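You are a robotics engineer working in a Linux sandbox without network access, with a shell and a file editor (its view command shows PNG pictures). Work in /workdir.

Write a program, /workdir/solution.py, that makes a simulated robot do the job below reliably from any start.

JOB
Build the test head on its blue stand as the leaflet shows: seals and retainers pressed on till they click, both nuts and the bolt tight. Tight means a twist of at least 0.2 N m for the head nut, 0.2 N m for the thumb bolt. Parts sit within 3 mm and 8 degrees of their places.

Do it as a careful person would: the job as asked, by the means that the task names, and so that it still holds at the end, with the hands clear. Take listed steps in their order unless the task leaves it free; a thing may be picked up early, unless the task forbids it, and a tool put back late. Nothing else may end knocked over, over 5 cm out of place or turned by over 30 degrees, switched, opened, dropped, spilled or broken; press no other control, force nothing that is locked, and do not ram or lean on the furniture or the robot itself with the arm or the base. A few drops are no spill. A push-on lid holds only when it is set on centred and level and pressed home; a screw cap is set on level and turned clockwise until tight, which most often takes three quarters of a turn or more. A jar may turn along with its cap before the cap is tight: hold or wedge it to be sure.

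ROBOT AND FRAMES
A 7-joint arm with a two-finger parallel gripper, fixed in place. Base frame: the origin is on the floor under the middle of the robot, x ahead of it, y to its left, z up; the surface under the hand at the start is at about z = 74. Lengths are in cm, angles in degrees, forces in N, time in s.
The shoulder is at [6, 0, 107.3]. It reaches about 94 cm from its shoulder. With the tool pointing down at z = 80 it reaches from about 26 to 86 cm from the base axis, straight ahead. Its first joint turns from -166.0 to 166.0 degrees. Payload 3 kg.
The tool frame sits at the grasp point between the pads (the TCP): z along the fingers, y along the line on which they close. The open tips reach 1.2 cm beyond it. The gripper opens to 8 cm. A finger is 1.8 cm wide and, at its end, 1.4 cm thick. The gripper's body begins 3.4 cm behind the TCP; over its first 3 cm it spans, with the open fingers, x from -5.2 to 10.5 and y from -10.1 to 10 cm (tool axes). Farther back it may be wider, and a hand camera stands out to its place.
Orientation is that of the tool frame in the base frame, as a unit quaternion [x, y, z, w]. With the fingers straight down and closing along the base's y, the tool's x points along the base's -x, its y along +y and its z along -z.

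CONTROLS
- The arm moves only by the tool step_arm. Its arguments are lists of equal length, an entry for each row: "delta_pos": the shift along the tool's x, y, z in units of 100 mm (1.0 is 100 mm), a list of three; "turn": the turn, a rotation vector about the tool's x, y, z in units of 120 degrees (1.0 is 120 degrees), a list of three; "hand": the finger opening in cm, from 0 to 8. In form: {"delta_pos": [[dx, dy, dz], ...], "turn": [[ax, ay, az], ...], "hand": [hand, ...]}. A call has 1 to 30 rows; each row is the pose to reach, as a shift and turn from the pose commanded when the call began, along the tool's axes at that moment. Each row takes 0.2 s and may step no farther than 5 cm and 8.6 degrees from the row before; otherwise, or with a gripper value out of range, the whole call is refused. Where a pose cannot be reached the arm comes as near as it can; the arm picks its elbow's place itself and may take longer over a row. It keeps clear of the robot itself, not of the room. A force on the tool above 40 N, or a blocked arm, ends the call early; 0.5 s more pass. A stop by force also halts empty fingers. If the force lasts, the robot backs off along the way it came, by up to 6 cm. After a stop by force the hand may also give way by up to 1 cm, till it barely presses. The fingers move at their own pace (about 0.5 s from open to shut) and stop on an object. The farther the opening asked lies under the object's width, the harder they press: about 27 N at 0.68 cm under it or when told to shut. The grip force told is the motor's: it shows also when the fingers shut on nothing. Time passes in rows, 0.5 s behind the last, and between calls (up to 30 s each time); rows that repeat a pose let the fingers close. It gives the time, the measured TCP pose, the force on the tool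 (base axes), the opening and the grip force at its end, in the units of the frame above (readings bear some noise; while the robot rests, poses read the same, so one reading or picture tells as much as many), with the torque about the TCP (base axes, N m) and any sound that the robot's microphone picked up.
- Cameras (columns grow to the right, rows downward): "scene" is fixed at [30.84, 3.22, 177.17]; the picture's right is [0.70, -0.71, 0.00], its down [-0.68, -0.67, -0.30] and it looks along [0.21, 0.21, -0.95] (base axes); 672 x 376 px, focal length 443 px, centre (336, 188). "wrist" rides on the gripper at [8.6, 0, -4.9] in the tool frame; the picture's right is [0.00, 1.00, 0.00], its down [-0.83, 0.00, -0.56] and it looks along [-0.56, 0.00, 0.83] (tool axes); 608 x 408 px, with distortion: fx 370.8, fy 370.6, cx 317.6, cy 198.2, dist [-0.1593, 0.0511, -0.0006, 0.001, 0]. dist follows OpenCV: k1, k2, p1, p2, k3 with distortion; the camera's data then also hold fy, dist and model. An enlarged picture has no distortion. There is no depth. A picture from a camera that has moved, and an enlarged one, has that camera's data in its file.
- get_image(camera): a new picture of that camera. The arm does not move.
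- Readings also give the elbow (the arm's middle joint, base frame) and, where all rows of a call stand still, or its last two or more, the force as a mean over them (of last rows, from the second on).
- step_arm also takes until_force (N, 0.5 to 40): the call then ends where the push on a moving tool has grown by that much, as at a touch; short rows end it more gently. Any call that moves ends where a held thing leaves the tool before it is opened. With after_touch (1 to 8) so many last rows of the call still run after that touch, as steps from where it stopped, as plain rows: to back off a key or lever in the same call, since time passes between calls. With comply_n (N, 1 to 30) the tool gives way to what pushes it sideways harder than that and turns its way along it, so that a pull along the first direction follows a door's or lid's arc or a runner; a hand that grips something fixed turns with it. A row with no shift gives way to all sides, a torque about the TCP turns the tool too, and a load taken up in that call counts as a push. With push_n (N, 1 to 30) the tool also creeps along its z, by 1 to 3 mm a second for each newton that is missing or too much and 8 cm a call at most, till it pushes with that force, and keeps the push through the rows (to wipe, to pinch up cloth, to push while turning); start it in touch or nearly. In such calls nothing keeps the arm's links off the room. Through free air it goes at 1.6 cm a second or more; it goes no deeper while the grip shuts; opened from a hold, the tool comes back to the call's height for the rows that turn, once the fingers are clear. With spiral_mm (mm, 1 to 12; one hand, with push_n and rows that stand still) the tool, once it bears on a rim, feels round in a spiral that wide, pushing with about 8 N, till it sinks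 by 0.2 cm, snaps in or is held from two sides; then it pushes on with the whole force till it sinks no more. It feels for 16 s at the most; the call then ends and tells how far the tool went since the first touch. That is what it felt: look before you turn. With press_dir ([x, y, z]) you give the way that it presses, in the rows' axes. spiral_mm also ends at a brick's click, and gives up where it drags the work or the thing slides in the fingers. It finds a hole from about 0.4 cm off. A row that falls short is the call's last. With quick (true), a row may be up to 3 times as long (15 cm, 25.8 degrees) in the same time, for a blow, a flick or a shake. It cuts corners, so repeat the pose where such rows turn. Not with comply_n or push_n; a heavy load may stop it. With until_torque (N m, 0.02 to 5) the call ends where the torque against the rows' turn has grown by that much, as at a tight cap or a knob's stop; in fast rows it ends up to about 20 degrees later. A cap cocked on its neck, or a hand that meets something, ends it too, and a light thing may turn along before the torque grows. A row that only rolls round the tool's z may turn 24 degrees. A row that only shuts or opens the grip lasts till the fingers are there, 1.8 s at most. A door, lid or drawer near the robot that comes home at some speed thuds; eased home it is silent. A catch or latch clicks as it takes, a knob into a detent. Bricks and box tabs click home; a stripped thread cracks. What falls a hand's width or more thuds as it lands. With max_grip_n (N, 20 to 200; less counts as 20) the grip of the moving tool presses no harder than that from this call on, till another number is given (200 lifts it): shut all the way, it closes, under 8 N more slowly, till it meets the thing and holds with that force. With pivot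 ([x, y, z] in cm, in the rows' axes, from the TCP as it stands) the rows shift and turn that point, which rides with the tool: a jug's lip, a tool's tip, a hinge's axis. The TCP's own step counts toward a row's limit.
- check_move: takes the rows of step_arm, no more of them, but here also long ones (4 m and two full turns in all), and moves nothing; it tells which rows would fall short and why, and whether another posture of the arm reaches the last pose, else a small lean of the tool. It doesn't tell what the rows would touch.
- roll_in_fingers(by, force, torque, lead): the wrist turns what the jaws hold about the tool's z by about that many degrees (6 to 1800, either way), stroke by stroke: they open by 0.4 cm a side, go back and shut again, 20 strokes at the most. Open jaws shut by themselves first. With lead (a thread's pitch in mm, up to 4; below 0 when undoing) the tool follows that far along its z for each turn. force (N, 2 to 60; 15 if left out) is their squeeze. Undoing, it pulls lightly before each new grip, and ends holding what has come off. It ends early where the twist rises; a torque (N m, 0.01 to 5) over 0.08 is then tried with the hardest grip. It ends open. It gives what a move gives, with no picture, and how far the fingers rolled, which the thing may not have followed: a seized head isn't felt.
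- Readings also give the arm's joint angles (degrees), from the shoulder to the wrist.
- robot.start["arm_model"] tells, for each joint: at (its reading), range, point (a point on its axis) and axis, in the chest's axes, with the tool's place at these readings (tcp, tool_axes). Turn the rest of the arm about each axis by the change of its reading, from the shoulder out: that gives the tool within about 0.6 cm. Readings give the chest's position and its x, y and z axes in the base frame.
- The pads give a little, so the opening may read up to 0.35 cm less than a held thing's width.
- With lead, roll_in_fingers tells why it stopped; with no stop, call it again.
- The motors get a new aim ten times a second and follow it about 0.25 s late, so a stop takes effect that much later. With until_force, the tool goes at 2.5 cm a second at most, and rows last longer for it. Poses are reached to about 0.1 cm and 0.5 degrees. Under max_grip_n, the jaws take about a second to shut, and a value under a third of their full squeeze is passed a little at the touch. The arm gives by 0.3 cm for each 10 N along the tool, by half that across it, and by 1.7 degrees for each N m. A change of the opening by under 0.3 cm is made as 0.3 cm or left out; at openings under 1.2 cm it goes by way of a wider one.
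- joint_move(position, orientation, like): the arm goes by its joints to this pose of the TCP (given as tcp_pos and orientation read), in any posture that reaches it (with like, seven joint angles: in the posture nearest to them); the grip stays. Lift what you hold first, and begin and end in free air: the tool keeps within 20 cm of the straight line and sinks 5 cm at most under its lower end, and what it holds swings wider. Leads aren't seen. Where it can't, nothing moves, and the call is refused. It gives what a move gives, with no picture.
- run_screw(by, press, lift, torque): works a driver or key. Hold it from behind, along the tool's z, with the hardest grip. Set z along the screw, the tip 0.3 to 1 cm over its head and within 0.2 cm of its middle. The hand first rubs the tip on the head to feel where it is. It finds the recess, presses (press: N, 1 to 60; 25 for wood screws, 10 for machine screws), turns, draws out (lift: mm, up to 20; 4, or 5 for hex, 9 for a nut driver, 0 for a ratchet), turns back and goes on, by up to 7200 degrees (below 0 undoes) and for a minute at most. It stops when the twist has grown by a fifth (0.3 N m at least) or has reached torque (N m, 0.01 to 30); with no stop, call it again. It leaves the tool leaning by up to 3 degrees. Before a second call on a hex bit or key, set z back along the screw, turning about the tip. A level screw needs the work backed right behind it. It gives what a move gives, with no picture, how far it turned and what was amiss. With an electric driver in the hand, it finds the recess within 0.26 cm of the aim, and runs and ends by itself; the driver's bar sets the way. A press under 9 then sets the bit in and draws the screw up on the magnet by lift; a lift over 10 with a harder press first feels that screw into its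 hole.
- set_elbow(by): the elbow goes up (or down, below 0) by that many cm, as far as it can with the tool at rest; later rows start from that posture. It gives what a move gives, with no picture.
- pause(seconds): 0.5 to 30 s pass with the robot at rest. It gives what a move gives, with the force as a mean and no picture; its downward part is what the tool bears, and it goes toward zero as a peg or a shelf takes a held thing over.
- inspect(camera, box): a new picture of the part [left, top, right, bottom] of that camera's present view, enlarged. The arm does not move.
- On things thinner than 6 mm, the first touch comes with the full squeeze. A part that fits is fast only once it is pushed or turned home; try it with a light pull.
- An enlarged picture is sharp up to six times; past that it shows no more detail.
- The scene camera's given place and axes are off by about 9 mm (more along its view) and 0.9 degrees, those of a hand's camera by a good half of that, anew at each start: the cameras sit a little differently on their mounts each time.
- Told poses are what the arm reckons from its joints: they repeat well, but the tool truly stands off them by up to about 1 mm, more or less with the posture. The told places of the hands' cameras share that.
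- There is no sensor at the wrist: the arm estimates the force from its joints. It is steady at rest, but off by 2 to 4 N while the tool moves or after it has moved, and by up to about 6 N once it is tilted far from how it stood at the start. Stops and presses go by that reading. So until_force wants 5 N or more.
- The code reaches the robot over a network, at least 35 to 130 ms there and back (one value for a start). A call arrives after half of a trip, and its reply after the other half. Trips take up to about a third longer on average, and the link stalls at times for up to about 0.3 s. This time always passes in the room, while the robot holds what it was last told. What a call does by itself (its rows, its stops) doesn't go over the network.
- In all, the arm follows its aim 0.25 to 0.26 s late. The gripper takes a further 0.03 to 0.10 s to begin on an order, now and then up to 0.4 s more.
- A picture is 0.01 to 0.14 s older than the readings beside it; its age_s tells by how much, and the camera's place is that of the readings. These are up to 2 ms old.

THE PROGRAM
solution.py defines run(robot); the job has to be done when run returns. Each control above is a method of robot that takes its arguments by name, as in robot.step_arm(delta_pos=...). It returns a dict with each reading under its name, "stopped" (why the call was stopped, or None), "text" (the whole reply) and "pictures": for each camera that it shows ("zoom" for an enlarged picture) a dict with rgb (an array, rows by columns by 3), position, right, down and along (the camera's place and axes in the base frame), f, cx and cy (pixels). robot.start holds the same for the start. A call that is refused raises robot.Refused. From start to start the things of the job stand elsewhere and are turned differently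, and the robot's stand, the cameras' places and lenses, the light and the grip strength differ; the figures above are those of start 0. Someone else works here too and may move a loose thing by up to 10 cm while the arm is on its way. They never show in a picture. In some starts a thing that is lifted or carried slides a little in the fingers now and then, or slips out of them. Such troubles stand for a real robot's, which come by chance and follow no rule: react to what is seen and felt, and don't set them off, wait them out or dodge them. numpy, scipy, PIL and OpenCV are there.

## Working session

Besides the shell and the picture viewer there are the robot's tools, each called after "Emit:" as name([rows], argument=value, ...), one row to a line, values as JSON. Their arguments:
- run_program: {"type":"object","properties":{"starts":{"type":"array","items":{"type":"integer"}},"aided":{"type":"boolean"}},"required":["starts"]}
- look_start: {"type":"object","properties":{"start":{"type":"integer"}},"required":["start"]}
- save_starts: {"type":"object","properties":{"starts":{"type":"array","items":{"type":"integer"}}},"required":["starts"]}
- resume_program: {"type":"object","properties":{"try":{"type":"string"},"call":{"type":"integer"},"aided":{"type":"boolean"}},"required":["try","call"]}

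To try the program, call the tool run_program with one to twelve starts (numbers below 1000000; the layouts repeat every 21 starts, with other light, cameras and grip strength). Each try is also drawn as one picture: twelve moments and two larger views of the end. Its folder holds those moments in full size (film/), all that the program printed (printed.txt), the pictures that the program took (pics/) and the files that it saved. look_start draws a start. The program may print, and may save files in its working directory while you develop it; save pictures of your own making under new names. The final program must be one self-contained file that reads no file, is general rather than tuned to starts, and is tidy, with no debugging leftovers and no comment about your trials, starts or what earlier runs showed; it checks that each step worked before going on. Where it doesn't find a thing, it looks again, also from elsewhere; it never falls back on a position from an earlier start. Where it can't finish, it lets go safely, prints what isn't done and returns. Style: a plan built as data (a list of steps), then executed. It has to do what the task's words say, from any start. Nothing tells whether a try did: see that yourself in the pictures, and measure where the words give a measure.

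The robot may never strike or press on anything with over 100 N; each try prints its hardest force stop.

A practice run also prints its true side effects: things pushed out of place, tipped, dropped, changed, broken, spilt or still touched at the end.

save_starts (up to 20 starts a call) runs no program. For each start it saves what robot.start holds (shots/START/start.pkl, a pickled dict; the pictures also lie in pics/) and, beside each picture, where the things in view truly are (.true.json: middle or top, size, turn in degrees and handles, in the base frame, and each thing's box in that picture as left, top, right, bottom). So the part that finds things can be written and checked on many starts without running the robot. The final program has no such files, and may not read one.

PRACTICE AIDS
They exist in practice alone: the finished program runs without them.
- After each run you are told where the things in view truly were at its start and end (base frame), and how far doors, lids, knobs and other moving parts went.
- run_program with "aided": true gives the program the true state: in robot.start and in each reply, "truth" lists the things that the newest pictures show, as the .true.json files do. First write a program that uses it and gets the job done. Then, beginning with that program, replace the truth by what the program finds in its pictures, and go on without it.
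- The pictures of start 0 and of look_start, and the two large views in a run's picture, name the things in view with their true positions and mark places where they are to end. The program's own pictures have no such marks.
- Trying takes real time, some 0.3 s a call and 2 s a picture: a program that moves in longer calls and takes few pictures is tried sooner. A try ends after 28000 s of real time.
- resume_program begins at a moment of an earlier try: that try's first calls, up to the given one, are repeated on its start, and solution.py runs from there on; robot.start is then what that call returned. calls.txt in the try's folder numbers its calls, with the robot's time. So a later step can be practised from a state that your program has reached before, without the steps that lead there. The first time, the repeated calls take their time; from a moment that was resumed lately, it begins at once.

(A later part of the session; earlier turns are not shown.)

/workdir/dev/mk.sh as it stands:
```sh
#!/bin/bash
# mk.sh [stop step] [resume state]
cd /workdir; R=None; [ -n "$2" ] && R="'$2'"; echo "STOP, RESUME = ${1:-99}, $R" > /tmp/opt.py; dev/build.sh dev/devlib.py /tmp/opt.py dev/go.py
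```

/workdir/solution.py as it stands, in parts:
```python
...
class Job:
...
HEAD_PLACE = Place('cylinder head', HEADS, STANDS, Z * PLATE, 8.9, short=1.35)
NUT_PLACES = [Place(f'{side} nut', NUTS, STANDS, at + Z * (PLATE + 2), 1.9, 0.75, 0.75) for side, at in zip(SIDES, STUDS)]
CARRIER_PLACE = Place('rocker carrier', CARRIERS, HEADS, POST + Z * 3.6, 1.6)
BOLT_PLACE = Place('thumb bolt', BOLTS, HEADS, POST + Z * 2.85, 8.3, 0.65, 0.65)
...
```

```bash
cd /workdir; cat src/h_sight.py
```

```text
# ---------------------------------------------------------------- finding and measuring things

SURVEY = ((30, -6), (38, 14), (2, 12), (-30, 10), (-30, -8), (0, -8))       # in the stand's axes
FARTHER = ((16, 2), (-16, 2), (55, -5), (-50, 0), (55, 22), (-40, 25), (25, 28), (15, -18), (-15, -18))


def standing(at, yaw):
    return pose((at[0], at[1], BENCH), spin(Z * yaw))


def on_bench():
    """The hold of a thing that stands level: it may only slide and turn."""
    return stiffness((3, 3, 0.02), (0.1, 0.1, 10))


def find_blue(view, shape, areas, yaws):
    """The best fit of a blue fixture among the blue patches of a picture."""
    best = Fit(np.eye(4))
    for level in (0.15, 0.4, 0.65):
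        blue = (view.tone[..., 2] - view.tone[..., 0] > level).astype(np.uint8)
        for contour in cv2.findContours(blue, cv2.RETR_EXTERNAL, cv2.CHAIN_APPROX_SIMPLE)[0]:
            middle, sides, turn = cv2.minAreaRect(view.on_level(contour[:, 0], BENCH + 1)[:, :2].astype(np.float32))
            if areas[0] < sides[0] * sides[1] < areas[1] and norm(middle) < 110:
                guesses = [standing(middle, yaw) for yaw in yaws(middle, turn + 90 * (sides[0] < sides[1]))]
                for found in view.seek(shape, guesses, 4, 0.35, level=True)[:1]:
                    fit = view.fit(shape, found.pose, stiffness((3, 3, 0.5), (0.5, 0.5, 10)), reach=0.6)
                    middle_seen = view.holds(view.project(fit.pose[:3, 3]), 40)
                    best = fit if middle_seen and fit.score > best.score else best
    return best


class Sight:
    """Finds the fixtures and the parts, and keeps the scene up to date."""

    def __init__(self, arm, scene, mover):
        self.arm, self.scene, self.mover, self.eye = arm, scene, mover, Eye(arm, scene)
        self.blanks = []        # places that looked like a part from afar, but not from near
        self.hint = None        # where a part went missing

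    # viewpoints

    def look_from(self, camera, yaw, tilt):
        self.mover.go(pose(camera, upright(yaw, tilt) @ MOUNT[:3, :3]) @ inv(MOUNT))
        return self.eye.view()

    def look_down(self, point, distance=38, turn=0):
        """A whole picture from above the point, or as nearly above it as the arm reaches; or None."""
        obstacles = Obstacles(self.scene)
        tools = [self.eye.aim(point, heading(point) + turn, tilt, distance, 0.12) for tilt in range(26, -30, -9)]
        for tool, room in zip(tools, self.arm.chain.solve(tools)[1]):
            if room > 3 and obstacles.clearance(BODY + fingers(OPEN), tool) > 2:
                self.mover.go(tool, opening=OPEN)
                return self.eye.view()
        return None

    def face(self, part, distance):
        """Brings the camera to where it sees a part slantwise and unhidden, from a new side; tells if it could."""
        arm, middle = self.arm, part.middle
        ways = [(heading(middle) + turn, tilt) for turn in range(-180, 180, 30) for tilt in (0, 14, -14)]
        tools = [self.eye.aim(middle, yaw, tilt, distance, 0.12) for yaw, tilt in ways]
        joints, room = arm.chain.solve(tools)
        obstacles, points = Obstacles(self.scene), part.skin[::len(part.skin) // 30 + 1]
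        ranked = []
        for i in np.flatnonzero(room > 3):
            eye = (tools[i] @ MOUNT)[:3, 3]
            hidden = self.scene.screen(eye, middle, part.kind.size / 2, part).hides(points, eye, 0.3).mean()
            again = sum(angle(eye - middle, other - middle) < 35 for other in part.eyes[-3:])
            ranked.append((4 * hidden + 3 * again + abs(ways[i][1]) / 30 + abs(joints[i, 6]) / 200
                           + abs(joints[i, 6] - arm.joints[6]) / 400, i))
        for _, i in sorted(ranked):
            if obstacles.clearance(BODY + fingers(OPEN), tools[i]) > 1.5:
                self.mover.go(tools[i], opening=OPEN)
                part.eyes.append((tools[i] @ MOUNT)[:3, 3])
                return True
        return False

    def close_view(self, points, margin, *skipped):
        """An enlarged picture of what lies within margin of the points; the skipped things hide nothing."""
        middle = (points.min(0) + points.max(0)) / 2
        view = self.eye.view(around(points, margin)).coarse(middle)
        radius = norm(points - middle, axis=1).max() + margin
        view.screen = view.hand + self.scene.screen(view.eye, middle, radius, *skipped)
        return view

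    # the fixtures

    def find_stand(self):
        def facing_robot(middle, yaw):
            return [yaw + 180 * (abs(wrap(yaw + 90 - heading(middle))) > 90) + more for more in range(-9, 10, 3)]

        first = heading(self.arm.tool[:3, 3])
        for more in (0, -35, 35, -70, 70, -105, 105, -140, 140):
            yaw = np.clip(wrap(first + more), -150, 150)
            view = self.look_from(spin(Z * yaw) @ (50, 0, BENCH + 52), yaw, 18)
            fit = find_blue(view, STAND, (150, 380), facing_robot)
            if fit.score > 0.55:
                return self.scene.add(STANDS, standing(fit.pose[:3, 3], heading(fit.pose[:3, 0])), loose=False)
        raise Trouble('the stand is not to be seen')

    def find_leaflet(self, view):
        guesses = [self.scene.stand.pose @ pose(Y * 22, spin(Z * yaw)) for yaw in np.arange(-24, 25, 1.5)]
        rough = [found for x in (-10, 0, 10) for found in
                 view.seek(LEAFLET, [shifted(guess, guess[:3, 0] * x) for guess in guesses], 9, 0.6, level=True)[:2]]
        fits = [view.fit(LEAFLET, view.seek(LEAFLET, [found.pose], 3, 0.3, level=True)[0].pose, on_bench(), reach=1)
                for found in rough]
        return max(fits, key=lambda fit: fit.score).pose

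    def find_board(self):
        def any_side(_, yaw):
            return [yaw + side + more for side in (0, 90, 180, 270) for more in (-3, 0, 3)]

        scene = self.scene
        for place in ((28, 0, 0), (-28, 0, 0), (45, 5, 0), (0, 0, 0), (35, 18, 0), (-45, 5, 0)):
            view = self.look_down(apply(scene.stand.pose, place), 44)
            if view:
                fit = find_blue(view, BOARD, (400, 900), any_side)
                fit = view.fit(BOARD, standing(fit.pose[:3, 3], heading(fit.pose[:3, 0])), on_bench(), reach=0.6)
                trace('board', '%.2f' % fit.score, fit.pose[:3, 3], heading(fit.pose[:3, 0]))
                if fit.score > 0.45:
                    scene.remove(scene.board)
                    scene.board = scene.add(BOARDS, standing(fit.pose[:3, 3], heading(fit.pose[:3, 0])), loose=False)
                    scene.hues[1:] = [np.median(view.hues(1)[view.silhouette(scene.board.shape)], 0)]
                    return
        raise Trouble('the kitting board is not to be seen')

    def set_up(self):
        """Finds the stand, the leaflet and the board, and how the camera sits."""
        scene, eye = self.scene, self.eye
        scene.things = []
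        stand = scene.stand = self.find_stand()
        yaw = heading(stand.pose[:3, 1])
        wide = self.look_from(apply(stand.pose, (0, -6, 52)), yaw, 0)
        scene.leaflet = scene.add(LEAFLETS, self.find_leaflet(wide), loose=False)
        views = []
        for turn, tilt, distance in ((0, 22, 27), (-85, 0, 27), (0, -8, 30), (85, 0, 27), (160, 0, 27), (90, 25, 26)):
            self.mover.go(eye.aim(apply(stand.pose, Z * 3), yaw + turn, tilt, distance, 0.1))
            views.append(eye.view(stand.skin))
        eye.calibrate(views, stand)
        scene.leaflet.pose = self.find_leaflet(eye.place(wide))
        hues, covered = wide.hues(2), grown(wide.silhouette(stand.shape + scene.leaflet.shape + wide.hand), 8)
        near = (norm(wide.ground(BENCH) - stand.pose[:3, 3], axis=2) < 20) & ~covered & (hues.sum(2) > -0.1)
        scene.hues = [np.median(hues[near], 0)]
        self.find_board()
        scene.footings = [point for thing in scene.things for point in thing.skin[::5] if point[2] < BENCH + 1]

    # loose parts

    def tell(self, point, kinds, *skipped):
        """What part, of one of these kinds, is seen at the point; or None."""
        found, views = [], {}
        for kind in kinds:
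            if sum(thing.kind is kind for thing in self.scene.assembly()) == kind.count:
                continue
            margin = 2.6 if kind.size < 4 else 10.5
            if margin not in views:
                views[margin] = self.close_view(point[None], margin, *skipped)
            fit = identify(self.scene, views[margin], kind, point)
            found.append(Thing(kind, fit.pose, score=fit.score))
            if fit.score > 0.7:
                break
        if found: trace('   tell', point[:2], *['%s %.2f/%.0f' % (p.kind.name.split()[-1], p.score, p.lean) for p in found])
        return max([part for part in found if part.score > part.kind.least], key=lambda part: part.merit, default=None)

    def bench_in(self, view, seen, covered):
        """Which pixels of a whole picture look at the bench, or at things on it; notes where it is bare."""
        scene, ground = self.scene, view.ground(BENCH)
        known = (scene.solid() | scene.bare)[scene.cells(ground.reshape(-1, 3))].reshape(covered.shape) > 0
        steps = norm(cv2.morphologyEx(cv2.GaussianBlur(view.tone, (0, 0), 1.2), cv2.MORPH_GRADIENT, disc(2)), axis=2)
        count, labels = cv2.connectedComponents((~grown(~seen['bench'] | covered | (steps > 0.13), 2)).astype(np.uint8))
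        bench = (np.bincount(labels[known & (labels > 0)], minlength=count) > 200)[labels]
        near = (norm(ground[..., :2], axis=2) < 105) & (norm(ground - view.eye, axis=2) < 70)
        scene.bare[scene.cells(ground[bench & near])] = True
        inside = np.zeros(covered.shape, np.uint8)
        if (bench | known).any():
            cv2.fillConvexPoly(inside, cv2.convexHull(cv2.findNonZero((bench | known).astype(np.uint8))), 1)
        return near & grown(inside, 2)

    def scan(self, view):
        """Drops the parts that a whole picture shows to be gone, and adds those that are new."""
        scene, middle = self.scene, view.on_level(view.centre, BENCH)
        seen, edge = layers(scene, view, middle), 0.35 / view.pixel_size(middle)
        masks = {thing: view.silhouette(BOARD_PEGS.at(thing.pose) if thing is scene.board else thing.shape)
                 for thing in scene.things}
        hand = view.silhouette(view.hand)
        for part in scene.loose():
            own = masks[part] & ~np.any([mask for thing, mask in masks.items() if thing is not part] + [hand], axis=0)
            if (view.holds(view.project(part.skin)).all() and own.sum() > 0.7 * masks[part].sum()
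                    and seen['part'][own].mean() < 0.15):
                self.miss(part)
        covered = grown(hand, 3 * edge) | grown(masks[scene.leaflet], 2.5 * edge)
        inside = self.bench_in(view, seen, covered | masks[scene.stand]) & ~covered
        for colour, area, kinds in SEARCHES:
            unknown = inside & seen[colour]
            for thing in scene.things:
                if colour == 'grey' or not thing.kind.decks or thing is scene.board:
                    unknown &= ~grown(masks[thing], edge)
            for point in patches(view, unknown, area)[:8]:
                point, pixel = scene.meeting(view.eye, point), view.project(point).round().astype(int)
                if not unknown[pixel[1], pixel[0]] and any(masks[p][pixel[1], pixel[0]] for p in scene.loose()):
                    continue
                if any(tried is kinds and norm(point - blank) < 1 for blank, tried in self.blanks):
                    continue
                part = self.tell(point, kinds)
                if part and self.admit(part):
                    masks[part] = view.silhouette(part.shape)
                    unknown &= ~grown(masks[part], edge)
                else:
                    self.blanks.append((point, kinds))

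    def admit(self, part):
        """Takes a newly seen part into the scene, in the stead of what was thought to be there."""
        scene, kind = self.scene, part.kind
        if any(thing.kind is kind and norm(thing.middle - part.middle) < 1.5 for thing in scene.assembly()):
            return False
        for other in scene.loose():
            if norm(other.middle - part.middle) < (max(1, 0.6 * kind.size) if other.kind is kind else 1):
                scene.remove(other)
        scene.things.append(part)
        spare = max(0, sum(thing.kind is kind for thing in scene.things) - kind.count)
        for other in sorted(scene.loose(kind), key=lambda other: other.score)[:spare]:
            if other.merit < 0.5:
                scene.remove(other)
        if part.merit > 0.6:
            scene.footings.append(part.middle)
        return part in scene.things

    def miss(self, part):
        trace('missed', part.kind.name, part.middle)
        self.scene.remove(part)
        self.hint = part.middle

    def survey(self):
        for x, y in SURVEY:
            view = self.look_down(apply(self.scene.stand.pose, (x, y, 0)))
            if view:
                self.scan(view)

    def search(self, kind):
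        """Looks about, wider and wider and from several sides, till a promising part of this kind is known."""
        scene = self.scene
        places = [apply(scene.stand.pose, (x, y, 0)) for x, y in SURVEY + FARTHER]
        views = [(place, 38, 0) for place in places] + [(place, 30, turn) for turn in (80, -80) for place in places[:8]]
        if self.hint is not None:
            hint = np.r_[self.hint[:2], BENCH]
            views[:len(SURVEY)] = sorted(views[:len(SURVEY)], key=lambda view: norm(view[0] - hint))
            views = [(hint, 36, 0), (hint, 30, 100), (hint, 30, -100)] + views
        for count, (place, distance, turn) in enumerate(views):
            if any(part.failures < 4 for part in scene.loose(kind)):
                return
            if count % 5 == 0:
                self.blanks = []
            view = self.look_down(place, distance, turn)
            if view:
                self.scan(view)
        if not scene.loose(kind):
            raise Trouble(f'no {kind.name} is to be seen')
        for part in scene.loose(kind):
            part.failures = 0

    def measure(self, part, least):
        """Looks at a resting part from where the hand is and puts its pose right; drops it if it is gone."""
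        scene, kind = self.scene, part.kind
        view = self.close_view(part.skin, 1.2, part)
        fit = fit_resting(scene, view, kind, [part.pose], 0.9)
        if fit.score < (0.75 if kind.size < 4 else 0.4):
            other = identify(scene, view, kind, apply(part.pose, kind.thickest))
            near = norm(apply(other.pose, kind.middle) - part.middle) < kind.size
            fit = other if near and other.score > fit.score + 0.02 else fit
        trace('measure', kind.name, '%.2f' % fit.score, fit.pose[:3, 3] - part.pose[:3, 3], 'lean %.0f' % angle(fit.pose[:3, 2], Z), check(kind, fit.pose))
        if fit.score < least:
            self.miss(part)
        else:
            part.pose, part.score = fit.pose, fit.score
        return fit.score >= least

    def follow_board(self, view):
        """Puts the board's place right, if this picture shows that it has been pushed."""
        board = self.scene.board
        if view.holds(view.project(board.skin)).mean() > 0.5:
            starts = (board.pose, view.seek(BOARD, [board.pose], 3, 0.15, level=True)[0].pose)
            kept, moved = (view.fit(BOARD, start, stiffness(more, more), reach=0.3) for start, more in zip(starts, (0.002, 1)))
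            trace('   board %.2f %.2f' % (kept.score, moved.score), offset(moved.pose, board.pose)[:3])
            if moved.score > max(0.45, kept.score + 0.15):
                board.pose = standing(moved.pose[:3, 3], heading(moved.pose[:3, 0]))

    def examine(self, part):
        """Looks at a loose part and at what is round it; tells whether it is there, and of the kind thought."""
        if not self.face(part, 27):
            self.miss(part)
            return False
        view = self.eye.view()
        self.follow_board(view)
        if self.measure(part, part.kind.least - 0.03) and part.score < 0.55:
            rivals = next(kinds for _, _, kinds in SEARCHES if part.kind in kinds)
            other = self.tell(apply(part.pose, part.kind.thickest), [k for k in rivals if k is not part.kind], part)
            if other and other.merit > part.merit + 0.03:
                self.miss(part)
                self.admit(other)
        self.scan(view)
        return part in self.scene.things

    # parts in the fingers and on the stand

    def drift(self, view, near, *skipped):
        """The small move that takes the assembly from its known place to where this picture shows it."""
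        things = [thing for thing in self.scene.assembly() if thing.kind is not SPRINGS and thing not in skipped]
        shape = sum((thing.shape for thing in things), Shape()).at(pose(-near))
        hiding = self.scene.screen(view.eye, near, 8, *things)
        fit = replace(view, screen=view.screen + hiding).fit(shape, pose(near), stiffness((0.1, 0.1, 0.05), 0.08))
        trace('   drift %.2f' % fit.score, fit.pose[:3, 3] - near)
        return fit.pose @ pose(-near)

    def measure_held(self, part, view):
        """Puts right how the part sits in the fingers; its pose is in tool axes."""
        expected = view.tool @ part.pose
        view, shape = looks(self.scene, view, part.kind, expected[:3, 3])
        shape, axes = shape.at(inv(part.pose)), view.tool[:3, :3]
        hold = stiffness((0.15, 0.06, 0.15), (0.8, 3, 1), axes)
        depth = np.r_[unit(apply(expected, part.kind.middle) - view.eye), 0, 0, 0]
        guesses = [view.tool @ pose(rot=spin(Y * turn)) for turn in (0, -3, 3, -6, 6, -10, 10, -15, 15)]
        starts = [view.tool] + [found.pose for found in view.seek(shape, guesses, 0.8, 0.04)[:2]]
        fits = [view.fit(shape, start, hold + np.outer(depth, depth) / 0.02 ** 2, view.tool, reach=0.1) for start in starts]
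        fit = max(fits, key=lambda fit: fit.score + 0.03 * (fit is fits[0]))
        slid = norm(fit.pose[:3, 3] - view.tool[:3, 3])
        if slid > (0.35 if part.kind is SPRINGS else 0.15):
            fit = view.fit(shape, fit.pose, hold, view.tool, reach=0.1)
        elif part.kind is SPRINGS and angle(fit.pose[:3, 2], axes[:, 2]) < 5:
            fit.pose = view.tool    # the ends of its coil are too uneven to tell so small a move
        step = offset(inv(view.tool) @ fit.pose, np.eye(4))
        part.pose = inv(view.tool) @ fit.pose @ part.pose
        trace('   held', part.kind.name, *['%.2f' % f.score for f in fits], 'slid %.2f' % slid, step[:3], np.degrees(step[3:]), check(part.kind, view.tool @ part.pose))
        return fit.score

    def height(self, part, axis, above):
        """How high the foot is of a part that stands on this axis, by its portion above that height."""
        shape = part.kind.shape
        view = self.close_view(apply(part.pose, shape.skin()[shape.skin()[:, 2] > above]), 0.6, part)
        guess = pose((*axis, part.pose[2, 3]), part.pose[:3, :3])
        found = view.seek(shape, [shifted(guess, -Z * drop) for drop in (0, 0.15, 0.3)], 0.15, 0.03)[0].pose
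        fit = view.fit(shape, found, stiffness((0.005, 0.005, 0.3), 0.1), guess, reach=0.08)
        trace('   height %.2f' % fit.score)
        return fit.pose[2, 3]

    def on_axis(self, kind, target, heights, *skipped):
        """The best fit of a part that sits over its place on the stand, at about one of these heights."""
        skin = apply(target, kind.shape.skin())
        view = self.close_view(np.r_[skin + Z * min(heights), skin + Z * max(heights)], 1.5, *skipped)
        screen, view.screen = view.screen, view.hand + kind.shape.at(target)
        drift = self.drift(view, target[:3, 3], *skipped)
        view.screen, target = screen, drift @ target
        painted, shape = looks(self.scene, view, kind, target[:3, 3])
        guesses = [target @ pose(Z * height) for height in heights]
        best = Fit(target)
        for start in guesses[:1] + [found.pose for found in painted.seek(shape, guesses, 0.3, 0.04)[:2]]:
            prior = pose((*target[:2, 3], start[2, 3]), target[:3, :3])
            fit = painted.fit(shape, start, stiffness((0.05, 0.05, 0.4), (2, 2, 1)), prior, reach=0.15)
            fit.edges = fit.score
            fit.score = likeness(self.scene, view, kind, fit)
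            best = fit if fit.score > best.score else best
        trace('   on axis', kind.name, '%.2f %.2f' % (best.score, getattr(best, 'edges', 0)), apply(inv(target), best.pose[:3, 3]), 'lean %.1f' % angle(best.pose[:3, 2], Z), check(kind, best.pose))
        return replace(best, pose=inv(drift) @ best.pose)
```

```bash
cd /workdir; cat src/j_job.py src/k_plan.py
```

```text
# ---------------------------------------------------------------- the job

@dataclass(frozen=True, eq=False)
class Place:
    """Where a part belongs."""
    name: str
    kind: Kind
    base: Kind              # what it is built onto
    at: np.ndarray          # its foot, in the axes of that
    entry: float            # how high over its place it is clear of what it slides onto
    short: float = 0.0      # how high over its place it is let go
    rests: float = 0.0      # how high over its place it stays till it is pressed or screwed home
    apart: float = 1.0      # how high over its entry it is measured, so that it stands out from what is behind it


class Job:
    def __init__(self, robot):
        self.arm, self.scene = Arm(robot), Scene()
        self.mover, self.planner = Mover(self.arm, self.scene), Planner(self.arm, self.scene)
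        self.sight = Sight(self.arm, self.scene, self.mover)
        self.held = None        # the part in the fingers, with its pose in tool axes
        self.built = {}         # the parts that are in, by the names of their places
        self.done = []
        self.tried = {}         # how many snaps had been heard when a part was last taken for each place

    # taking and setting down

    def approach(self, part, plan):
        """Brings the hand over a part for the grasp that plan gives, once the part is measured from there."""
        grasp = plan(part)
        for _ in range(4):
            if not grasp:
                break
            self.mover.go(grasp.tool @ HOVER, opening=grasp.opening)
            if not self.sight.measure(part, part.kind.least - 0.08):
                break
            grasp = plan(part)
            if grasp:
                step = offset(grasp.tool @ HOVER, self.arm.tool)
                if norm(step[:3]) < 1.6 and norm(step[3:]) < np.radians(16):
                    return grasp
        return None

    def take(self, part, grasp):
        arm, tool = self.arm, grasp.tool
        arm.opening = grasp.opening
        arm.follow([tool @ HOVER, tool @ pose(-Z * 2.5)], 1.5)
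        arm.follow([tool], 0.5, until_force=10)
        trace('at grasp', offset(arm.tool, tool)[:3], arm.force, 'tilt %.0f' % angle(tool[:3, 2], -Z), grasp.tilt)
        if norm(arm.tool[:3, 3] - tool[:3, 3]) > 0.35:
            raise Trouble(f'the fingers met something on their way to the {part.kind.name}')
        arm.grip(0)
        trace('gripped', part.kind.name, arm.gap, arm.force)
        if not -0.45 < arm.gap - grasp.grip.width < 0.3 + grasp.grip.width / 20:
            if arm.gap < 0.2:
                self.sight.miss(part)
            arm.grip(grasp.opening)
            raise Trouble(f'the fingers did not close on the {part.kind.name} as meant')
        self.scene.remove(part)
        self.held = Thing(part.kind, squared(inv(arm.tool) @ part.pose, grasp.grip), score=part.score)
        arm.holding = arm.gap
        over = self.scene.assembly()
        tops = [thing.skin[norm(thing.skin[:, :2] - part.middle[:2], axis=1) < part.kind.size / 2, 2] for thing in over]
        rise = np.concatenate(tops + [part.pose[2:3, 3]]).max() - part.skin[:, 2].min()
        arm.follow([shifted(arm.tool, Z * 1), shifted(arm.tool, Z * (2.5 + max(0, rise)))], 1)

    def let_go(self, opening):
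        arm, part = self.arm, self.held
        part.pose, self.held, arm.holding = arm.tool @ part.pose, None, None
        self.scene.things.append(part)
        arm.grip(opening)
        return part

    def set_down(self, tilt):
        """Puts the held part on a free place of the bench, with the hand at this tilt."""
        arm, width = self.arm, self.arm.gap
        tool = self.planner.setting_down(self.held, tilt, min(OPEN, width + 1.6))
        self.mover.go(shifted(tool, Z * 2.5), self.held)
        arm.follow([shifted(tool, Z * 1)], 1)
        arm.follow([shifted(tool, -Z * 0.08)], 0.25, until_force=7)
        part = self.let_go(width + 0.5)
        trace('set down', part.kind.name, part.middle, 'lean %.0f' % part.lean, arm.force)
        arm.rows([np.eye(4)] * 3)
        arm.grip(width + 1.6)
        arm.follow([arm.tool @ HOVER], 1.2)
        if part.kind is SPRINGS and part.lean > 90:
            part.pose = part.pose @ pose(2 * part.kind.middle, spin(X * 180))
        if part.lean < part.kind.steady:
            part.pose = pose((*part.pose[:2, 3], BENCH), swing(part.pose[:3, 2], Z) @ part.pose[:3, :3])

    def shift(self, part):
        """Sets a part down elsewhere, as nearly upright as can be; tells whether there was a way to."""
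        grasp = self.approach(part, self.planner.moving_grasp)
        if grasp:
            self.take(part, grasp)
            self.set_down(grasp.tilt)
        return bool(grasp)

    def choose(self, kind):
        """The loose part of this kind to use next: one that is left on the stand, or else a handy one."""
        def awkward(part):
            on_stand = (abs(apply(inv(self.scene.stand.pose), part.middle)[:2]) < (8.5, 3.6)).all()
            return (-2 * on_stand + 12 * max(0, 0.55 - part.score) + part.lean / 180 + part.failures
                    + max(0, norm(part.middle[:2]) - 75) / 20)

        self.sight.search(kind)
        return min(self.scene.loose(kind), key=awkward)

    def fetch(self, kind):
        """Takes a part of this kind as it is built in; first turns it, or clears the way to it, if need be."""
        planner = self.planner
        for _ in range(10):
            part = self.choose(kind)
            if not self.sight.examine(part):
                continue
            part.failures += 1
            grasp = self.approach(part, planner.building_grasp)
            if grasp:
                return self.take(part, grasp)
            if part in self.scene.things and not self.shift(part) and part in self.scene.things:
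                blocker = planner.blocker(part)
                trace('blocker', blocker and blocker.kind.name)
                if blocker and self.sight.examine(blocker):
                    self.shift(blocker)
        raise Trouble(f'no {kind.name} could be taken')

    def secure(self, _):
        """Lays the bolt on a free place of the bench if it lies on an edge, from where it could roll away."""
        part = self.choose(BOLTS)
        if not self.sight.examine(part):
            raise Trouble('the thumb bolt is not where it was seen')
        under = self.scene.floor(around(apply(part.pose, [Z * 0, BOLTS.thickest]), 1.5))
        trace('secure', part.lean, under - BENCH)
        if np.ptp(under) > 0.1:
            self.shift(part)

    # building in

    def target(self, place):
        base = next(thing for thing in self.scene.assembly() if thing.kind is place.base)
        return base.pose @ pose(place.at)

    def over(self, target):
        """The tool pose, turned as little as can be, at which the held part is at the target."""
        now = self.arm.tool @ self.held.pose
        if self.held.kind.round:
            target = pose(target[:3, 3], swing(now[:3, 2], target[:3, 2]) @ now[:3, :3])
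        return target @ inv(self.held.pose)

    def bring(self, place, rise):
        """Carries the held part to stand this high over its place."""
        part, target = self.held, self.target(place)
        yaws = np.arange(0, 360, 10) if part.kind.round else [0]
        tools = [target @ pose(Z * (place.short + 0.25), spin(Z * yaw)) @ inv(part.pose) for yaw in yaws]
        way = pose(part.pose[:3, 2] * (rise - place.short - 0.25))
        hands = [BODY + fingers(self.arm.gap + more) for more in (0.7, 0.4)]
        _, i, k = self.planner.best(tools, 0, hands, Obstacles(self.scene), way)
        if i is None:
            raise Trouble(f'there is no room for the hand at the {place.name}')
        self.mover.go(tools[i] @ way, part)
        return (0.7, 0.4)[k]

    def sight_in(self, place):
        """Measures the held part and its place in one picture; gives the place's pose."""
        part, sight, target = self.held, self.sight, self.target(place)
        skin = apply(self.arm.tool @ part.pose, part.kind.shape.skin())
        view = sight.close_view(np.r_[skin, around(target[:3, 3], 2.5)], 0.9)
        view.screen = view.hand
        score = sight.measure_held(part, view)
        if score < 0.25:
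            raise Trouble(f'the {part.kind.name} is not seen as it should sit in the fingers')
        view.screen = view.hand + part.kind.shape.at(view.tool @ part.pose)
        return sight.drift(view, target[:3, 3]) @ target

    def lower(self, place, target):
        """Lowers the held part as far as it is carried; tells whether it got there."""
        arm = self.arm

        def left():
            return (arm.tool @ self.held.pose)[2, 3] - target[2, 3] - place.short

        arm.follow([self.over(shifted(target, Z * (place.entry + 0.5)))], 1)
        for _ in range(3):
            arm.follow([self.over(shifted(target, Z * (place.short - 0.15)))], 0.3, until_force=10)
            trace('down', apply(inv(target), (arm.tool @ self.held.pose)[:3, 3]), arm.force)
            if left() < 0.17 or norm(arm.force[:2]) < 4:
                break
            target = shifted(target, np.r_[arm.force[:2] * 0.012, 0])
        if left() >= 0.17 and place.kind.size < 4:
            arm.rows([np.eye(4)] * 5, push_n=9, spiral_mm=3, press_dir=(-arm.tool[2, :3]).tolist())
            trace('felt', apply(inv(target), (arm.tool @ self.held.pose)[:3, 3]), arm.force)
        return left() < 0.17

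    def sits(self, place, part=None):
        """Looks whether a part sits at its place, from several sides if need be; notes it as built in if so."""
        scene, sight, kind, target = self.scene, self.sight, place.kind, self.target(place)
        heights = np.r_[place.rests, np.arange(0, place.entry + 0.3, 0.3)]
        stand_in, best = Thing(kind, shifted(target, Z * place.rests)), Fit(target)
        leeway, most_lean = (0.4, 3.5) if kind.shank else (0.2, 5)
        scene.remove(part)
        for look in range(3):
            if look or not part or kind is SPRINGS:
                scene.things.append(stand_in)
                try:
                    sight.face(stand_in, 17 + kind.size / 2)
                finally:
                    scene.remove(stand_in)
            fit = sight.on_axis(kind, target, heights)
            away = apply(inv(target), fit.pose[:3, 3]) - Z * place.rests
            if (fit.score > 0.3 and norm(away[:2]) < 0.25 and -leeway - place.rests < away[2] < leeway
                    and angle(fit.pose[:3, 2], Z) < most_lean):
                exact = fit.pose if place.base is STANDS else target
                self.built[place.name] = scene.add(kind, pose((*exact[:2, 3], target[2, 3] + place.rests),
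                                                              spin(Z * heading(exact[:3, 0]))), loose=False)
                return True
            best = fit if fit.score > best.score else best
        if best.score > 0.3:
            scene.things.append(Thing(kind, best.pose, score=best.score))
        sight.hint = target[:3, 3] if part else sight.hint
        return False

    def put(self, place):
        """Fetches a part and sets it into its place."""
        arm = self.arm
        if place.name in self.tried and self.sits(place):
            return
        self.tried.pop(place.name, None)
        self.fetch(place.kind)
        self.tried[place.name] = arm.snaps
        rise = place.entry + place.apart
        more = self.bring(place, rise)
        for _ in range(3):
            if self.lower(place, self.sight_in(place)):
                break
            arm.follow([shifted(arm.tool, Z * (self.target(place)[2, 3] + rise - (arm.tool @ self.held.pose)[2, 3]))], 1)
        else:
            raise Trouble(f'the {place.kind.name} does not go down')
        part = self.let_go(arm.gap + more)
        arm.follow([arm.tool @ pose(-Z * 1.5), arm.tool @ pose(-Z * 4)], 1)
        if not self.sits(place, part):
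            raise Trouble(f'the {place.kind.name} does not sit in its place')

    def above(self, part, height, gap, rolls=(0,)):
        """Brings the tool over a built-in part, to stand on its axis with the finger tips at this height."""
        target = pose((*part.pose[:2, 3], part.pose[2, 3] + height + TIP))
        tools = [target @ pose(rot=upright(heading(self.scene.stand.pose[:3, 0]) + yaw)) for yaw in range(0, 360, 10)]
        hand = sum(((BODY + fingers(gap)).at(pose(rot=spin(Z * roll))) for roll in rolls), Shape())
        i = self.planner.best(tools, 0, [hand], Obstacles(self.scene, part), pose(-Z * 3))[1]
        if i is None:
            raise Trouble(f'there is no room for the hand over the {part.kind.name}')
        self.mover.go(tools[i] @ pose(-Z * 3.5), opening=max(gap, 2.0))
        view = self.sight.close_view(around(part.middle, 2.5), 0.9)
        view.screen = view.hand
        return self.sight.drift(view, part.middle) @ tools[i]

    def press(self, place):
        """Pushes a part down, with the fingers nearly shut round the valve stem, till it clicks."""
        arm, part = self.arm, self.built[place.name]
        if arm.snaps == self.tried[place.name]:
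            tool = self.above(part, 2 * part.kind.middle[2], 1.1)
            arm.follow([shifted(tool, Z * 0.8)], 1)
            arm.grip(0.95)
            arm.follow([shifted(tool, -Z * 0.5)], 0.2, until_force=6)
            for force in (14, 24, 30, 30):
                if arm.snaps == self.tried[place.name]:
                    arm.rows([np.eye(4)] * 8, push_n=force)
                    trace('push', force, '%.2f' % (arm.tool[2, 3] - tool[2, 3]), arm.force)
            arm.follow([shifted(arm.tool, Z * 0.6)], 1)
            arm.grip(2)
            arm.follow([shifted(arm.tool, Z * 3.5)], 2)
        if arm.snaps == self.tried[place.name]:
            raise Trouble(f'the {place.kind.name} has not clicked')
        part.pose = self.target(place)

    def strokes(self, opening):
        """Three short clockwise strokes with the hardest grip; the fingers go back open before each."""
        stroke = ((-1, opening), (-2, opening), (-2, opening), (-2, 0), (-2, 0), (-1, 0), (0, 0), (0, 0),
                  (0, opening), (0, opening)) * 3
        reply = self.arm.rows([pose(rot=spin(Z * STROKE * roll)) for roll, _ in stroke], [gap for _, gap in stroke])
        if reply['stopped']:
            raise Trouble(f'the turning was stopped ({reply["stopped"]})')

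    def twist(self, opening):
        """One slow stroke; gives the twist (N m) that the part bears at its end."""
        arm, end = self.arm, self.arm.tool
        arm.follow([end @ pose(rot=spin(-Z * 2 * STROKE))])
        arm.rows([pose(rot=spin(Z * 4))] * 3)
        idle = arm.moment[2]
        arm.grip(0)
        arm.rows([pose(rot=spin(Z * roll)) for roll in np.r_[np.linspace(3, 2 * STROKE - 4, 8), [2 * STROKE - 4] * 3]])
        twist = arm.moment[2] - idle
        trace('twist %.2f' % twist, idle, arm.gap, arm.force)
        arm.grip(opening)
        return twist

    def tighten(self, place):
        """Screws a part down till it is at its place and bears a hard twist."""
        arm, part, kind, target = self.arm, self.built[place.name], place.kind, self.target(place)
        opening, tips = kind.grips[0].width + 0.45, kind.grips[0].a[2] + (0.3 if kind is NUTS else 0)
        tool = self.above(part, tips, opening, (-STROKE, STROKE))
        arm.grip(opening)
        axis, heights = tool[:2, 3], []
        for _ in range(14):
            home = pose((*axis, part.pose[2, 3] + tips + TIP), tool[:3, :3] @ spin(Z * STROKE))
            if arm.follow([home], 0.6, until_force=12)['stopped'] and arm.tool[2, 3] > home[2, 3] + 0.3:
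                raise Trouble(f'the fingers do not get round the {kind.name}')
            for _ in range(int(np.clip(heights[-1] / 0.05, 1, 5)) if heights else 0):
                self.strokes(opening)
            part.pose[2, 3] = self.sight.height(part, axis, tips - 1.5)
            heights.append(part.pose[2, 3] - target[2, 3])
            trace('screw %.3f' % heights[-1], arm.force, check(kind, part.pose))
            if len(heights) > 1 and heights[-1] < 0.25 and heights[-2] - heights[-1] < 0.1 and self.twist(opening) > TIGHT:
                break
        else:
            raise Trouble(f'the {kind.name} does not get tight')
        self.strokes(opening)
        arm.follow([shifted(arm.tool, Z * 4)], 1.5)
        part.pose = target

    def align(self, place):
        """Measures a part that others are built onto, from two sides."""
        part, sight, weight = self.built[place.name], self.sight, stiffness((0.2, 0.2, 0.02), (0.05, 0.05, 2))
        for _ in range(2):
            sight.face(part, 22)
            view = sight.close_view(part.skin, 2, part, self.scene.stand)
            fit = view.fit(part.kind.shape, part.pose, weight, reach=0.2)
            trace('align', '%.2f' % fit.score, offset(fit.pose, part.pose)[:3], np.degrees(offset(fit.pose, part.pose)[5]), check(part.kind, fit.pose))
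            part.pose, weight = fit.pose, weight + inv(inv(fit.weight + stiffness(5, 10)) + inv(stiffness(0.04, 0.1)))
        for other in self.scene.assembly():
            if other.kind in (INTAKE, EXHAUST):
                stem = apply(part.pose, STEMS[other.kind is EXHAUST])
                other.pose = pose((*stem[:2], other.pose[2, 3]))

    # getting ready, and getting out of trouble

    def prepare(self, _):
        self.sight.set_up()
        self.sight.survey()
        trace('survey', sorted(p.kind.name.split()[-1] + ' %.2f' % p.score for p in self.scene.loose()))

    def withdraw(self, _=None):
        """Lifts the hand clear of everything."""
        arm = self.arm
        if not self.held:
            arm.grip(max(arm.opening, arm.gap + 0.4, 1.3))
        arm.follow([arm.tool @ pose(-Z * 2), shifted(arm.tool @ pose(-Z * 4), Z * max(2, BENCH + 20 - arm.tool[2, 3]))], 2)

    def recover(self):
        """Brings the hand to where it is empty and free."""
        arm = self.arm
        for _ in range(3):
            try:
                if self.held and arm.gap < 0.15:
                    self.sight.hint, self.held, arm.holding = (arm.tool @ self.held.pose)[:3, 3], None, None
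                arm.holding = arm.gap if self.held else None
                self.withdraw()
                if self.held:
                    self.set_down(np.degrees(np.arcsin(arm.tool[2, 0])))
                return
            except Trouble as trouble:
                print(f'while recovering: {trouble}')


# ---------------------------------------------------------------- the plan

STROKE = 19                 # how far the fingers roll either way when they turn a nut
TIGHT = 0.28                # the twist, in N m, that a nut or the bolt has to bear
ATTEMPTS = 7
SIDES = ('intake', 'exhaust')

VALVE_PLACES = [Place(kind.name, kind, STANDS, at + Z * (PLATE - POCKET), 0.4, apart=5)
                for kind, at in zip((INTAKE, EXHAUST), STEMS)]
HEAD_PLACE = Place('cylinder head', HEADS, STANDS, Z * PLATE, 8.9, short=1.35)
NUT_PLACES = [Place(f'{side} nut', NUTS, STANDS, at + Z * (PLATE + 2), 1.9, 0.75, 0.75) for side, at in zip(SIDES, STUDS)]
CARRIER_PLACE = Place('rocker carrier', CARRIERS, HEADS, POST + Z * 3.6, 1.6)
BOLT_PLACE = Place('thumb bolt', BOLTS, HEADS, POST + Z * 2.85, 8.3, 0.65, 0.65)


def on_stems(kind, height, *more, **named):
    return [Place(f'{side} {kind.name}', kind, HEADS, at + Z * height, *more, **named) for side, at in zip(SIDES, STEMS)]


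PLAN = [
    (Job.prepare, None),
    (Job.secure, None),
    *[(Job.put, place) for place in VALVE_PLACES],
    (Job.put, HEAD_PLACE),
    *[(action, place) for place in NUT_PLACES for action in (Job.put, Job.tighten)],
    (Job.align, HEAD_PLACE),
    *[(Job.put, place) for place in on_stems(SEATS, 3.6, 5.2, 0.7)],
    *[(action, place) for place in on_stems(SEALS, 4.35, 4.45, 0.1, 0.1) for action in (Job.put, Job.press)],
    *[(Job.put, place) for place in on_stems(SPRINGS, 3.955, 4.85, apart=4)],
    *[(action, place) for place in on_stems(RETAINERS, 6.87, 1.95, 0.12, 0.12) for action in (Job.put, Job.press)],
    *[(Job.put, place) for place in on_stems(CAPS, 8.1, 0.7)],
    (Job.put, CARRIER_PLACE),
    (Job.put, BOLT_PLACE),
    (Job.tighten, BOLT_PLACE),
    (Job.withdraw, None),
]


def describe(step):
    action, place = step
    return f'{action.__name__} {place.name}' if place else action.__name__


def execute(job):
    left, attempts = PLAN[len(job.done):], 0
    while left and attempts < ATTEMPTS:
        action, place = left[0]
        LOG['tag'] = describe(left[0]).replace(' ', '_'); trace('=====', describe(left[0]), attempts)
        try:
            action(job, place)
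            job.done.append(describe(left[0])); checkpoint(job)
            left, attempts = left[1:], 0
        except (Trouble, job.arm.robot.Refused) as trouble:
            print(f'{describe(left[0])}: {trouble}'); trace('TROUBLE', trouble)
            attempts += 1
            job.recover()
    print('not done: ' + ', '.join(map(describe, left)) if left else 'done')


def run(robot):
    execute(Job(robot))
```

```bash
cd /workdir; cat > dev/short.py <<'E'
PLAN = [(Job.prepare, None), (Job.secure, None), (Job.put, HEAD_PLACE), (Job.put, NUT_PLACES[0]), (Job.tighten, NUT_PLACES[0]), (Job.align, HEAD_PLACE), (Job.put, CARRIER_PLACE), (Job.put, BOLT_PLACE), (Job.tighten, BOLT_PLACE), (Job.withdraw, None)]
E
cat dev/build.sh; dev/mk.sh; cat dev/short.py >> solution.py; tail -12 solution.py | cut -c1-160; cat dev/lg.sh
```

```text
#!/bin/bash
# build.sh [extra files]: concatenates the sources into solution.py
cd /workdir; cat src/*.py "$@" > solution.py; python3 -c "import solution"
def checkpoint(job):
    job.arm.rows([np.eye(4)]); n = len(job.done)
    pickle.dump(dict(state(job), start=dict(job.arm.robot.start)), open('s%02d.pk' % n, 'wb')); trace('SAVED s%02d' % n, 'call', LOG['calls'])
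    if n >= LOG.get('stop', 99): raise SystemExit
STOP, RESUME = 99, None
def run(robot):
    job = begin(robot, RESUME); LOG['stop'] = STOP
    try: execute(job)
    except SystemExit: pass
    except Exception:
        import traceback; trace(traceback.format_exc()); print(traceback.format_exc()[-600:])
PLAN = [(Job.prepare, None), (Job.secure, None), (Job.put, HEAD_PLACE), (Job.put, NUT_PLACES[0]), (Job.tighten, NUT_PLACES[0]), (Job.align, HEAD_PLACE), (Job.pu
#!/bin/bash
# lg.sh run from to [width]
cd /workdir; R=$(ls -d runs/$1* | tail -1); sed -n "/${2:-.}/,/${3:-zzzz}/p" $R/log.txt | sed -E "s/the commanded pose[^'\"]*//g; s/, 'stopped in row[^}]*//; s/np.float64\(([^)]*)\)/\1/g; s/^\[([0-9]+) [0-9]+ ([0-9]*)\]/\1 \2/; s/  +/ /g; s/\[ /[/g; s/ \]/]/g; s/\b0\./\./g; s/ \[\]$//" | cut -c1-${4:-170}
```

Emit:
run_program(starts=[9,11,26], aided=true)

```text
start 9: the program ran to its end; ended at 7426 s after 3366 calls; force stops 0; side effects: none; picture: runs/034_start9/film.png
truly, at the start (base frame, cm): bright intake valve middle [17.5, 41.1, 78.5], turned 57.0 degrees; black exhaust valve middle [12.7, 58.9, 78.5], turned -165.0 degrees; cylinder head middle [31.6, 58.0, 76.4], turned -53.0 degrees; spring seat middle [35.0, 26.9, 75.8], turned -45.0 degrees; valve spring middle [43.0, 9.3, 75.6], turned -149.0 degrees; lash cap middle [43.2, 54.2, 74.5], turned 164.0 degrees; spring seat middle [39.2, 31.1, 75.8], turned -45.0 degrees; valve spring middle [54.8, 1.4, 75.6], turned -2.0 degrees; lash cap middle [59.6, 11.5, 74.5], turned 98.0 degrees; rocker carrier middle [67.9, 18.1, 77.7], turned -139.0 degrees; stem seal middle [57.1, 23.8, 75.3], turned -57.0 degrees; spring retainer middle [15.5, 34.7, 74.5], turned 94.0 degrees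; head nut middle [22.8, 74.4, 74.7], turned -160.0 degrees; stem seal middle [23.0, 29.1, 74.5], turned -139.0 degrees; spring retainer middle [67.1, 30.8, 74.5], turned -4.0 degrees; head nut middle [6.8, 60.6, 74.7], turned -34.0 degrees
truly, at the end (base frame, cm): bright intake valve middle [17.5, 41.1, 78.5], turned 57.0 degrees; black exhaust valve middle [12.7, 58.9, 78.5], turned -165.0 degrees; cylinder head middle [31.6, 58.0, 76.4], turned -53.0 degrees; spring seat middle [35.0, 26.9, 75.8], turned -45.0 degrees; valve spring middle [43.0, 9.3, 75.6], turned -149.0 degrees; lash cap middle [43.2, 54.2, 74.5], turned 164.0 degrees; spring seat middle [39.2, 31.1, 75.8], turned -45.0 degrees; valve spring middle [54.8, 1.4, 75.6], turned -2.0 degrees; lash cap middle [59.6, 11.5, 74.5], turned 98.0 degrees; rocker carrier middle [67.9, 18.1, 77.7], turned -139.0 degrees; stem seal middle [57.1, 23.8, 75.3], turned -57.0 degrees; spring retainer middle [15.5, 34.7, 74.5], turned 94.0 degrees; head nut middle [22.8, 74.4, 74.7], turned -160.0 degrees; stem seal middle [23.0, 29.1, 74.5], turned -139.0 degrees; spring retainer middle [67.1, 30.8, 74.5], turned -4.0 degrees; head nut middle [6.8, 60.6, 74.7], turned -34.0 degrees
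put cylinder head: no cylinder head could be taken
put cylinder head: no cylinder head could be taken
put cylinder head: no cylinder head could be taken
put cylinder head: no cylinder head could be taken
put cylinder head: no cylinder head could be taken
put cylinder head: no cylinder head could be taken
put cylinder head: no cylinder head could be taken
not done: put cylinder head, put intake nut, tighten intake nut, align cylinder head, put rocker carrier, put thumb bolt, tighten thumb bolt, withdraw

start 11: the program ran to its end; ended at 5694 s after 2989 calls; force stops 0; side effects: none; picture: runs/034_start11/film.png
truly, at the start (base frame, cm): bright intake valve middle [36.9, 34.2, 78.5], turned -131.0 degrees; black exhaust valve middle [41.4, 51.8, 78.5], turned -157.0 degrees; cylinder head middle [27.2, 44.5, 76.4], turned 162.0 degrees; spring seat middle [55.6, 18.8, 75.8], turned -45.0 degrees; valve spring middle [74.1, 34.6, 75.6], turned 177.0 degrees; lash cap middle [52.7, 25.5, 74.5], turned -101.0 degrees; spring seat middle [59.9, 23.0, 75.8], turned -45.0 degrees; valve spring middle [68.2, 8.1, 76.4], turned -62.0 degrees; lash cap middle [46.3, 23.1, 74.5], turned -103.0 degrees; rocker carrier middle [64.6, 40.2, 77.7], turned -160.0 degrees; stem seal middle [63.6, 16.7, 75.3], turned 64.0 degrees; spring retainer middle [47.9, 30.1, 74.5], turned 97.0 degrees; head nut middle [44.2, 64.0, 74.7], turned 151.0 degrees; stem seal middle [42.4, 23.9, 74.5], turned 141.0 degrees; spring retainer middle [69.1, -5.8, 74.5], turned -47.0 degrees; head nut middle [21.4, 68.6, 74.7], turned 99.0 degrees
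truly, at the end (base frame, cm): black exhaust valve middle [41.4, 51.8, 78.5], turned -157.0 degrees; cylinder head middle [27.2, 44.5, 76.4], turned 162.0 degrees; spring seat middle [55.6, 18.8, 75.8], turned -45.0 degrees; valve spring middle [74.1, 34.6, 75.6], turned 177.0 degrees; lash cap middle [52.7, 25.5, 74.5], turned -101.0 degrees; spring seat middle [59.9, 23.0, 75.8], turned -45.0 degrees; valve spring middle [68.2, 8.1, 76.4], turned -62.0 degrees; lash cap middle [46.3, 23.1, 74.5], turned -103.0 degrees; rocker carrier middle [64.6, 40.2, 77.7], turned -160.0 degrees; stem seal middle [63.6, 16.7, 75.3], turned 64.0 degrees; spring retainer middle [47.9, 30.1, 74.5], turned 97.0 degrees; head nut middle [44.2, 64.0, 74.7], turned 151.0 degrees; stem seal middle [42.4, 23.9, 74.5], turned 141.0 degrees; spring retainer middle [69.1, -5.8, 74.5], turned -47.0 degrees; head nut middle [21.4, 68.6, 74.7], turned 99.0 degrees; thumb bolt middle [78.8, 28.6, 75.3], turned 62.0 degrees
put cylinder head: no cylinder head could be taken
put cylinder head: no cylinder head could be taken
put cylinder head: no cylinder head could be taken
put cylinder head: no cylinder head could be taken
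put cylinder head: no cylinder head could be taken
put cylinder head: no cylinder head could be taken
put cylinder head: no cylinder head could be taken
not done: put cylinder head, put intake nut, tighten intake nut, align cylinder head, put rocker carrier, put thumb bolt, tighten thumb bolt, withdraw

start 26: the program ran to its end; ended at 5122 s after 3017 calls; force stops 0; side effects: none; picture: runs/034_start26/film.png
truly, at the start (base frame, cm): bright intake valve middle [45.6, 75.3, 78.5], turned -23.0 degrees; black exhaust valve middle [36.2, 33.5, 78.5], turned -125.0 degrees; cylinder head middle [28.0, 56.0, 76.4], turned 100.0 degrees; spring seat middle [59.4, 8.5, 75.8], turned -45.0 degrees; valve spring middle [82.1, 19.1, 75.6], turned 99.0 degrees; spring seat middle [63.6, 12.7, 75.8], turned -45.0 degrees; valve spring middle [74.8, 26.3, 75.6], turned -29.0 degrees; rocker carrier middle [83.2, -10.1, 77.7], turned 163.0 degrees; stem seal middle [53.4, 3.6, 74.5], turned -58.0 degrees; spring retainer middle [48.1, 11.7, 74.5], turned -155.0 degrees; head nut middle [48.0, 43.2, 74.7], turned -81.0 degrees; stem seal middle [71.9, 6.2, 75.3], turned 74.0 degrees; spring retainer middle [46.4, 20.4, 74.5], turned -2.0 degrees; head nut middle [42.5, 46.1, 74.7], turned 158.0 degrees; thumb bolt middle [58.6, -4.0, 74.8], turned -41.0 degrees
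truly, at the end (base frame, cm): bright intake valve middle [45.6, 75.3, 78.5], turned -23.0 degrees; black exhaust valve middle [36.2, 33.5, 78.5], turned -125.0 degrees; cylinder head middle [28.0, 56.0, 76.4], turned 100.0 degrees; spring seat middle [59.4, 8.5, 75.8], turned -45.0 degrees; valve spring middle [82.1, 19.1, 75.6], turned 99.0 degrees; spring seat middle [63.6, 12.7, 75.8], turned -45.0 degrees; valve spring middle [74.8, 26.3, 75.6], turned -29.0 degrees; rocker carrier middle [83.2, -10.1, 77.7], turned 163.0 degrees; spring retainer middle [48.1, 11.7, 74.5], turned -155.0 degrees; head nut middle [48.0, 43.2, 74.7], turned -81.0 degrees; spring retainer middle [46.4, 20.4, 74.5], turned -2.0 degrees; head nut middle [42.5, 46.1, 74.7], turned 158.0 degrees; thumb bolt middle [58.6, -4.0, 74.8], turned -41.0 degrees
put cylinder head: no cylinder head could be taken
put cylinder head: no cylinder head could be taken
put cylinder head: no cylinder head could be taken
put cylinder head: no cylinder head could be taken
put cylinder head: no cylinder head could be taken
put cylinder head: no cylinder head could be taken
put cylinder head: no cylinder head could be taken
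not done: put cylinder head, put intake nut, tighten intake nut, align cylinder head, put rocker carrier, put thumb bolt, tighten thumb bolt, withdraw
```

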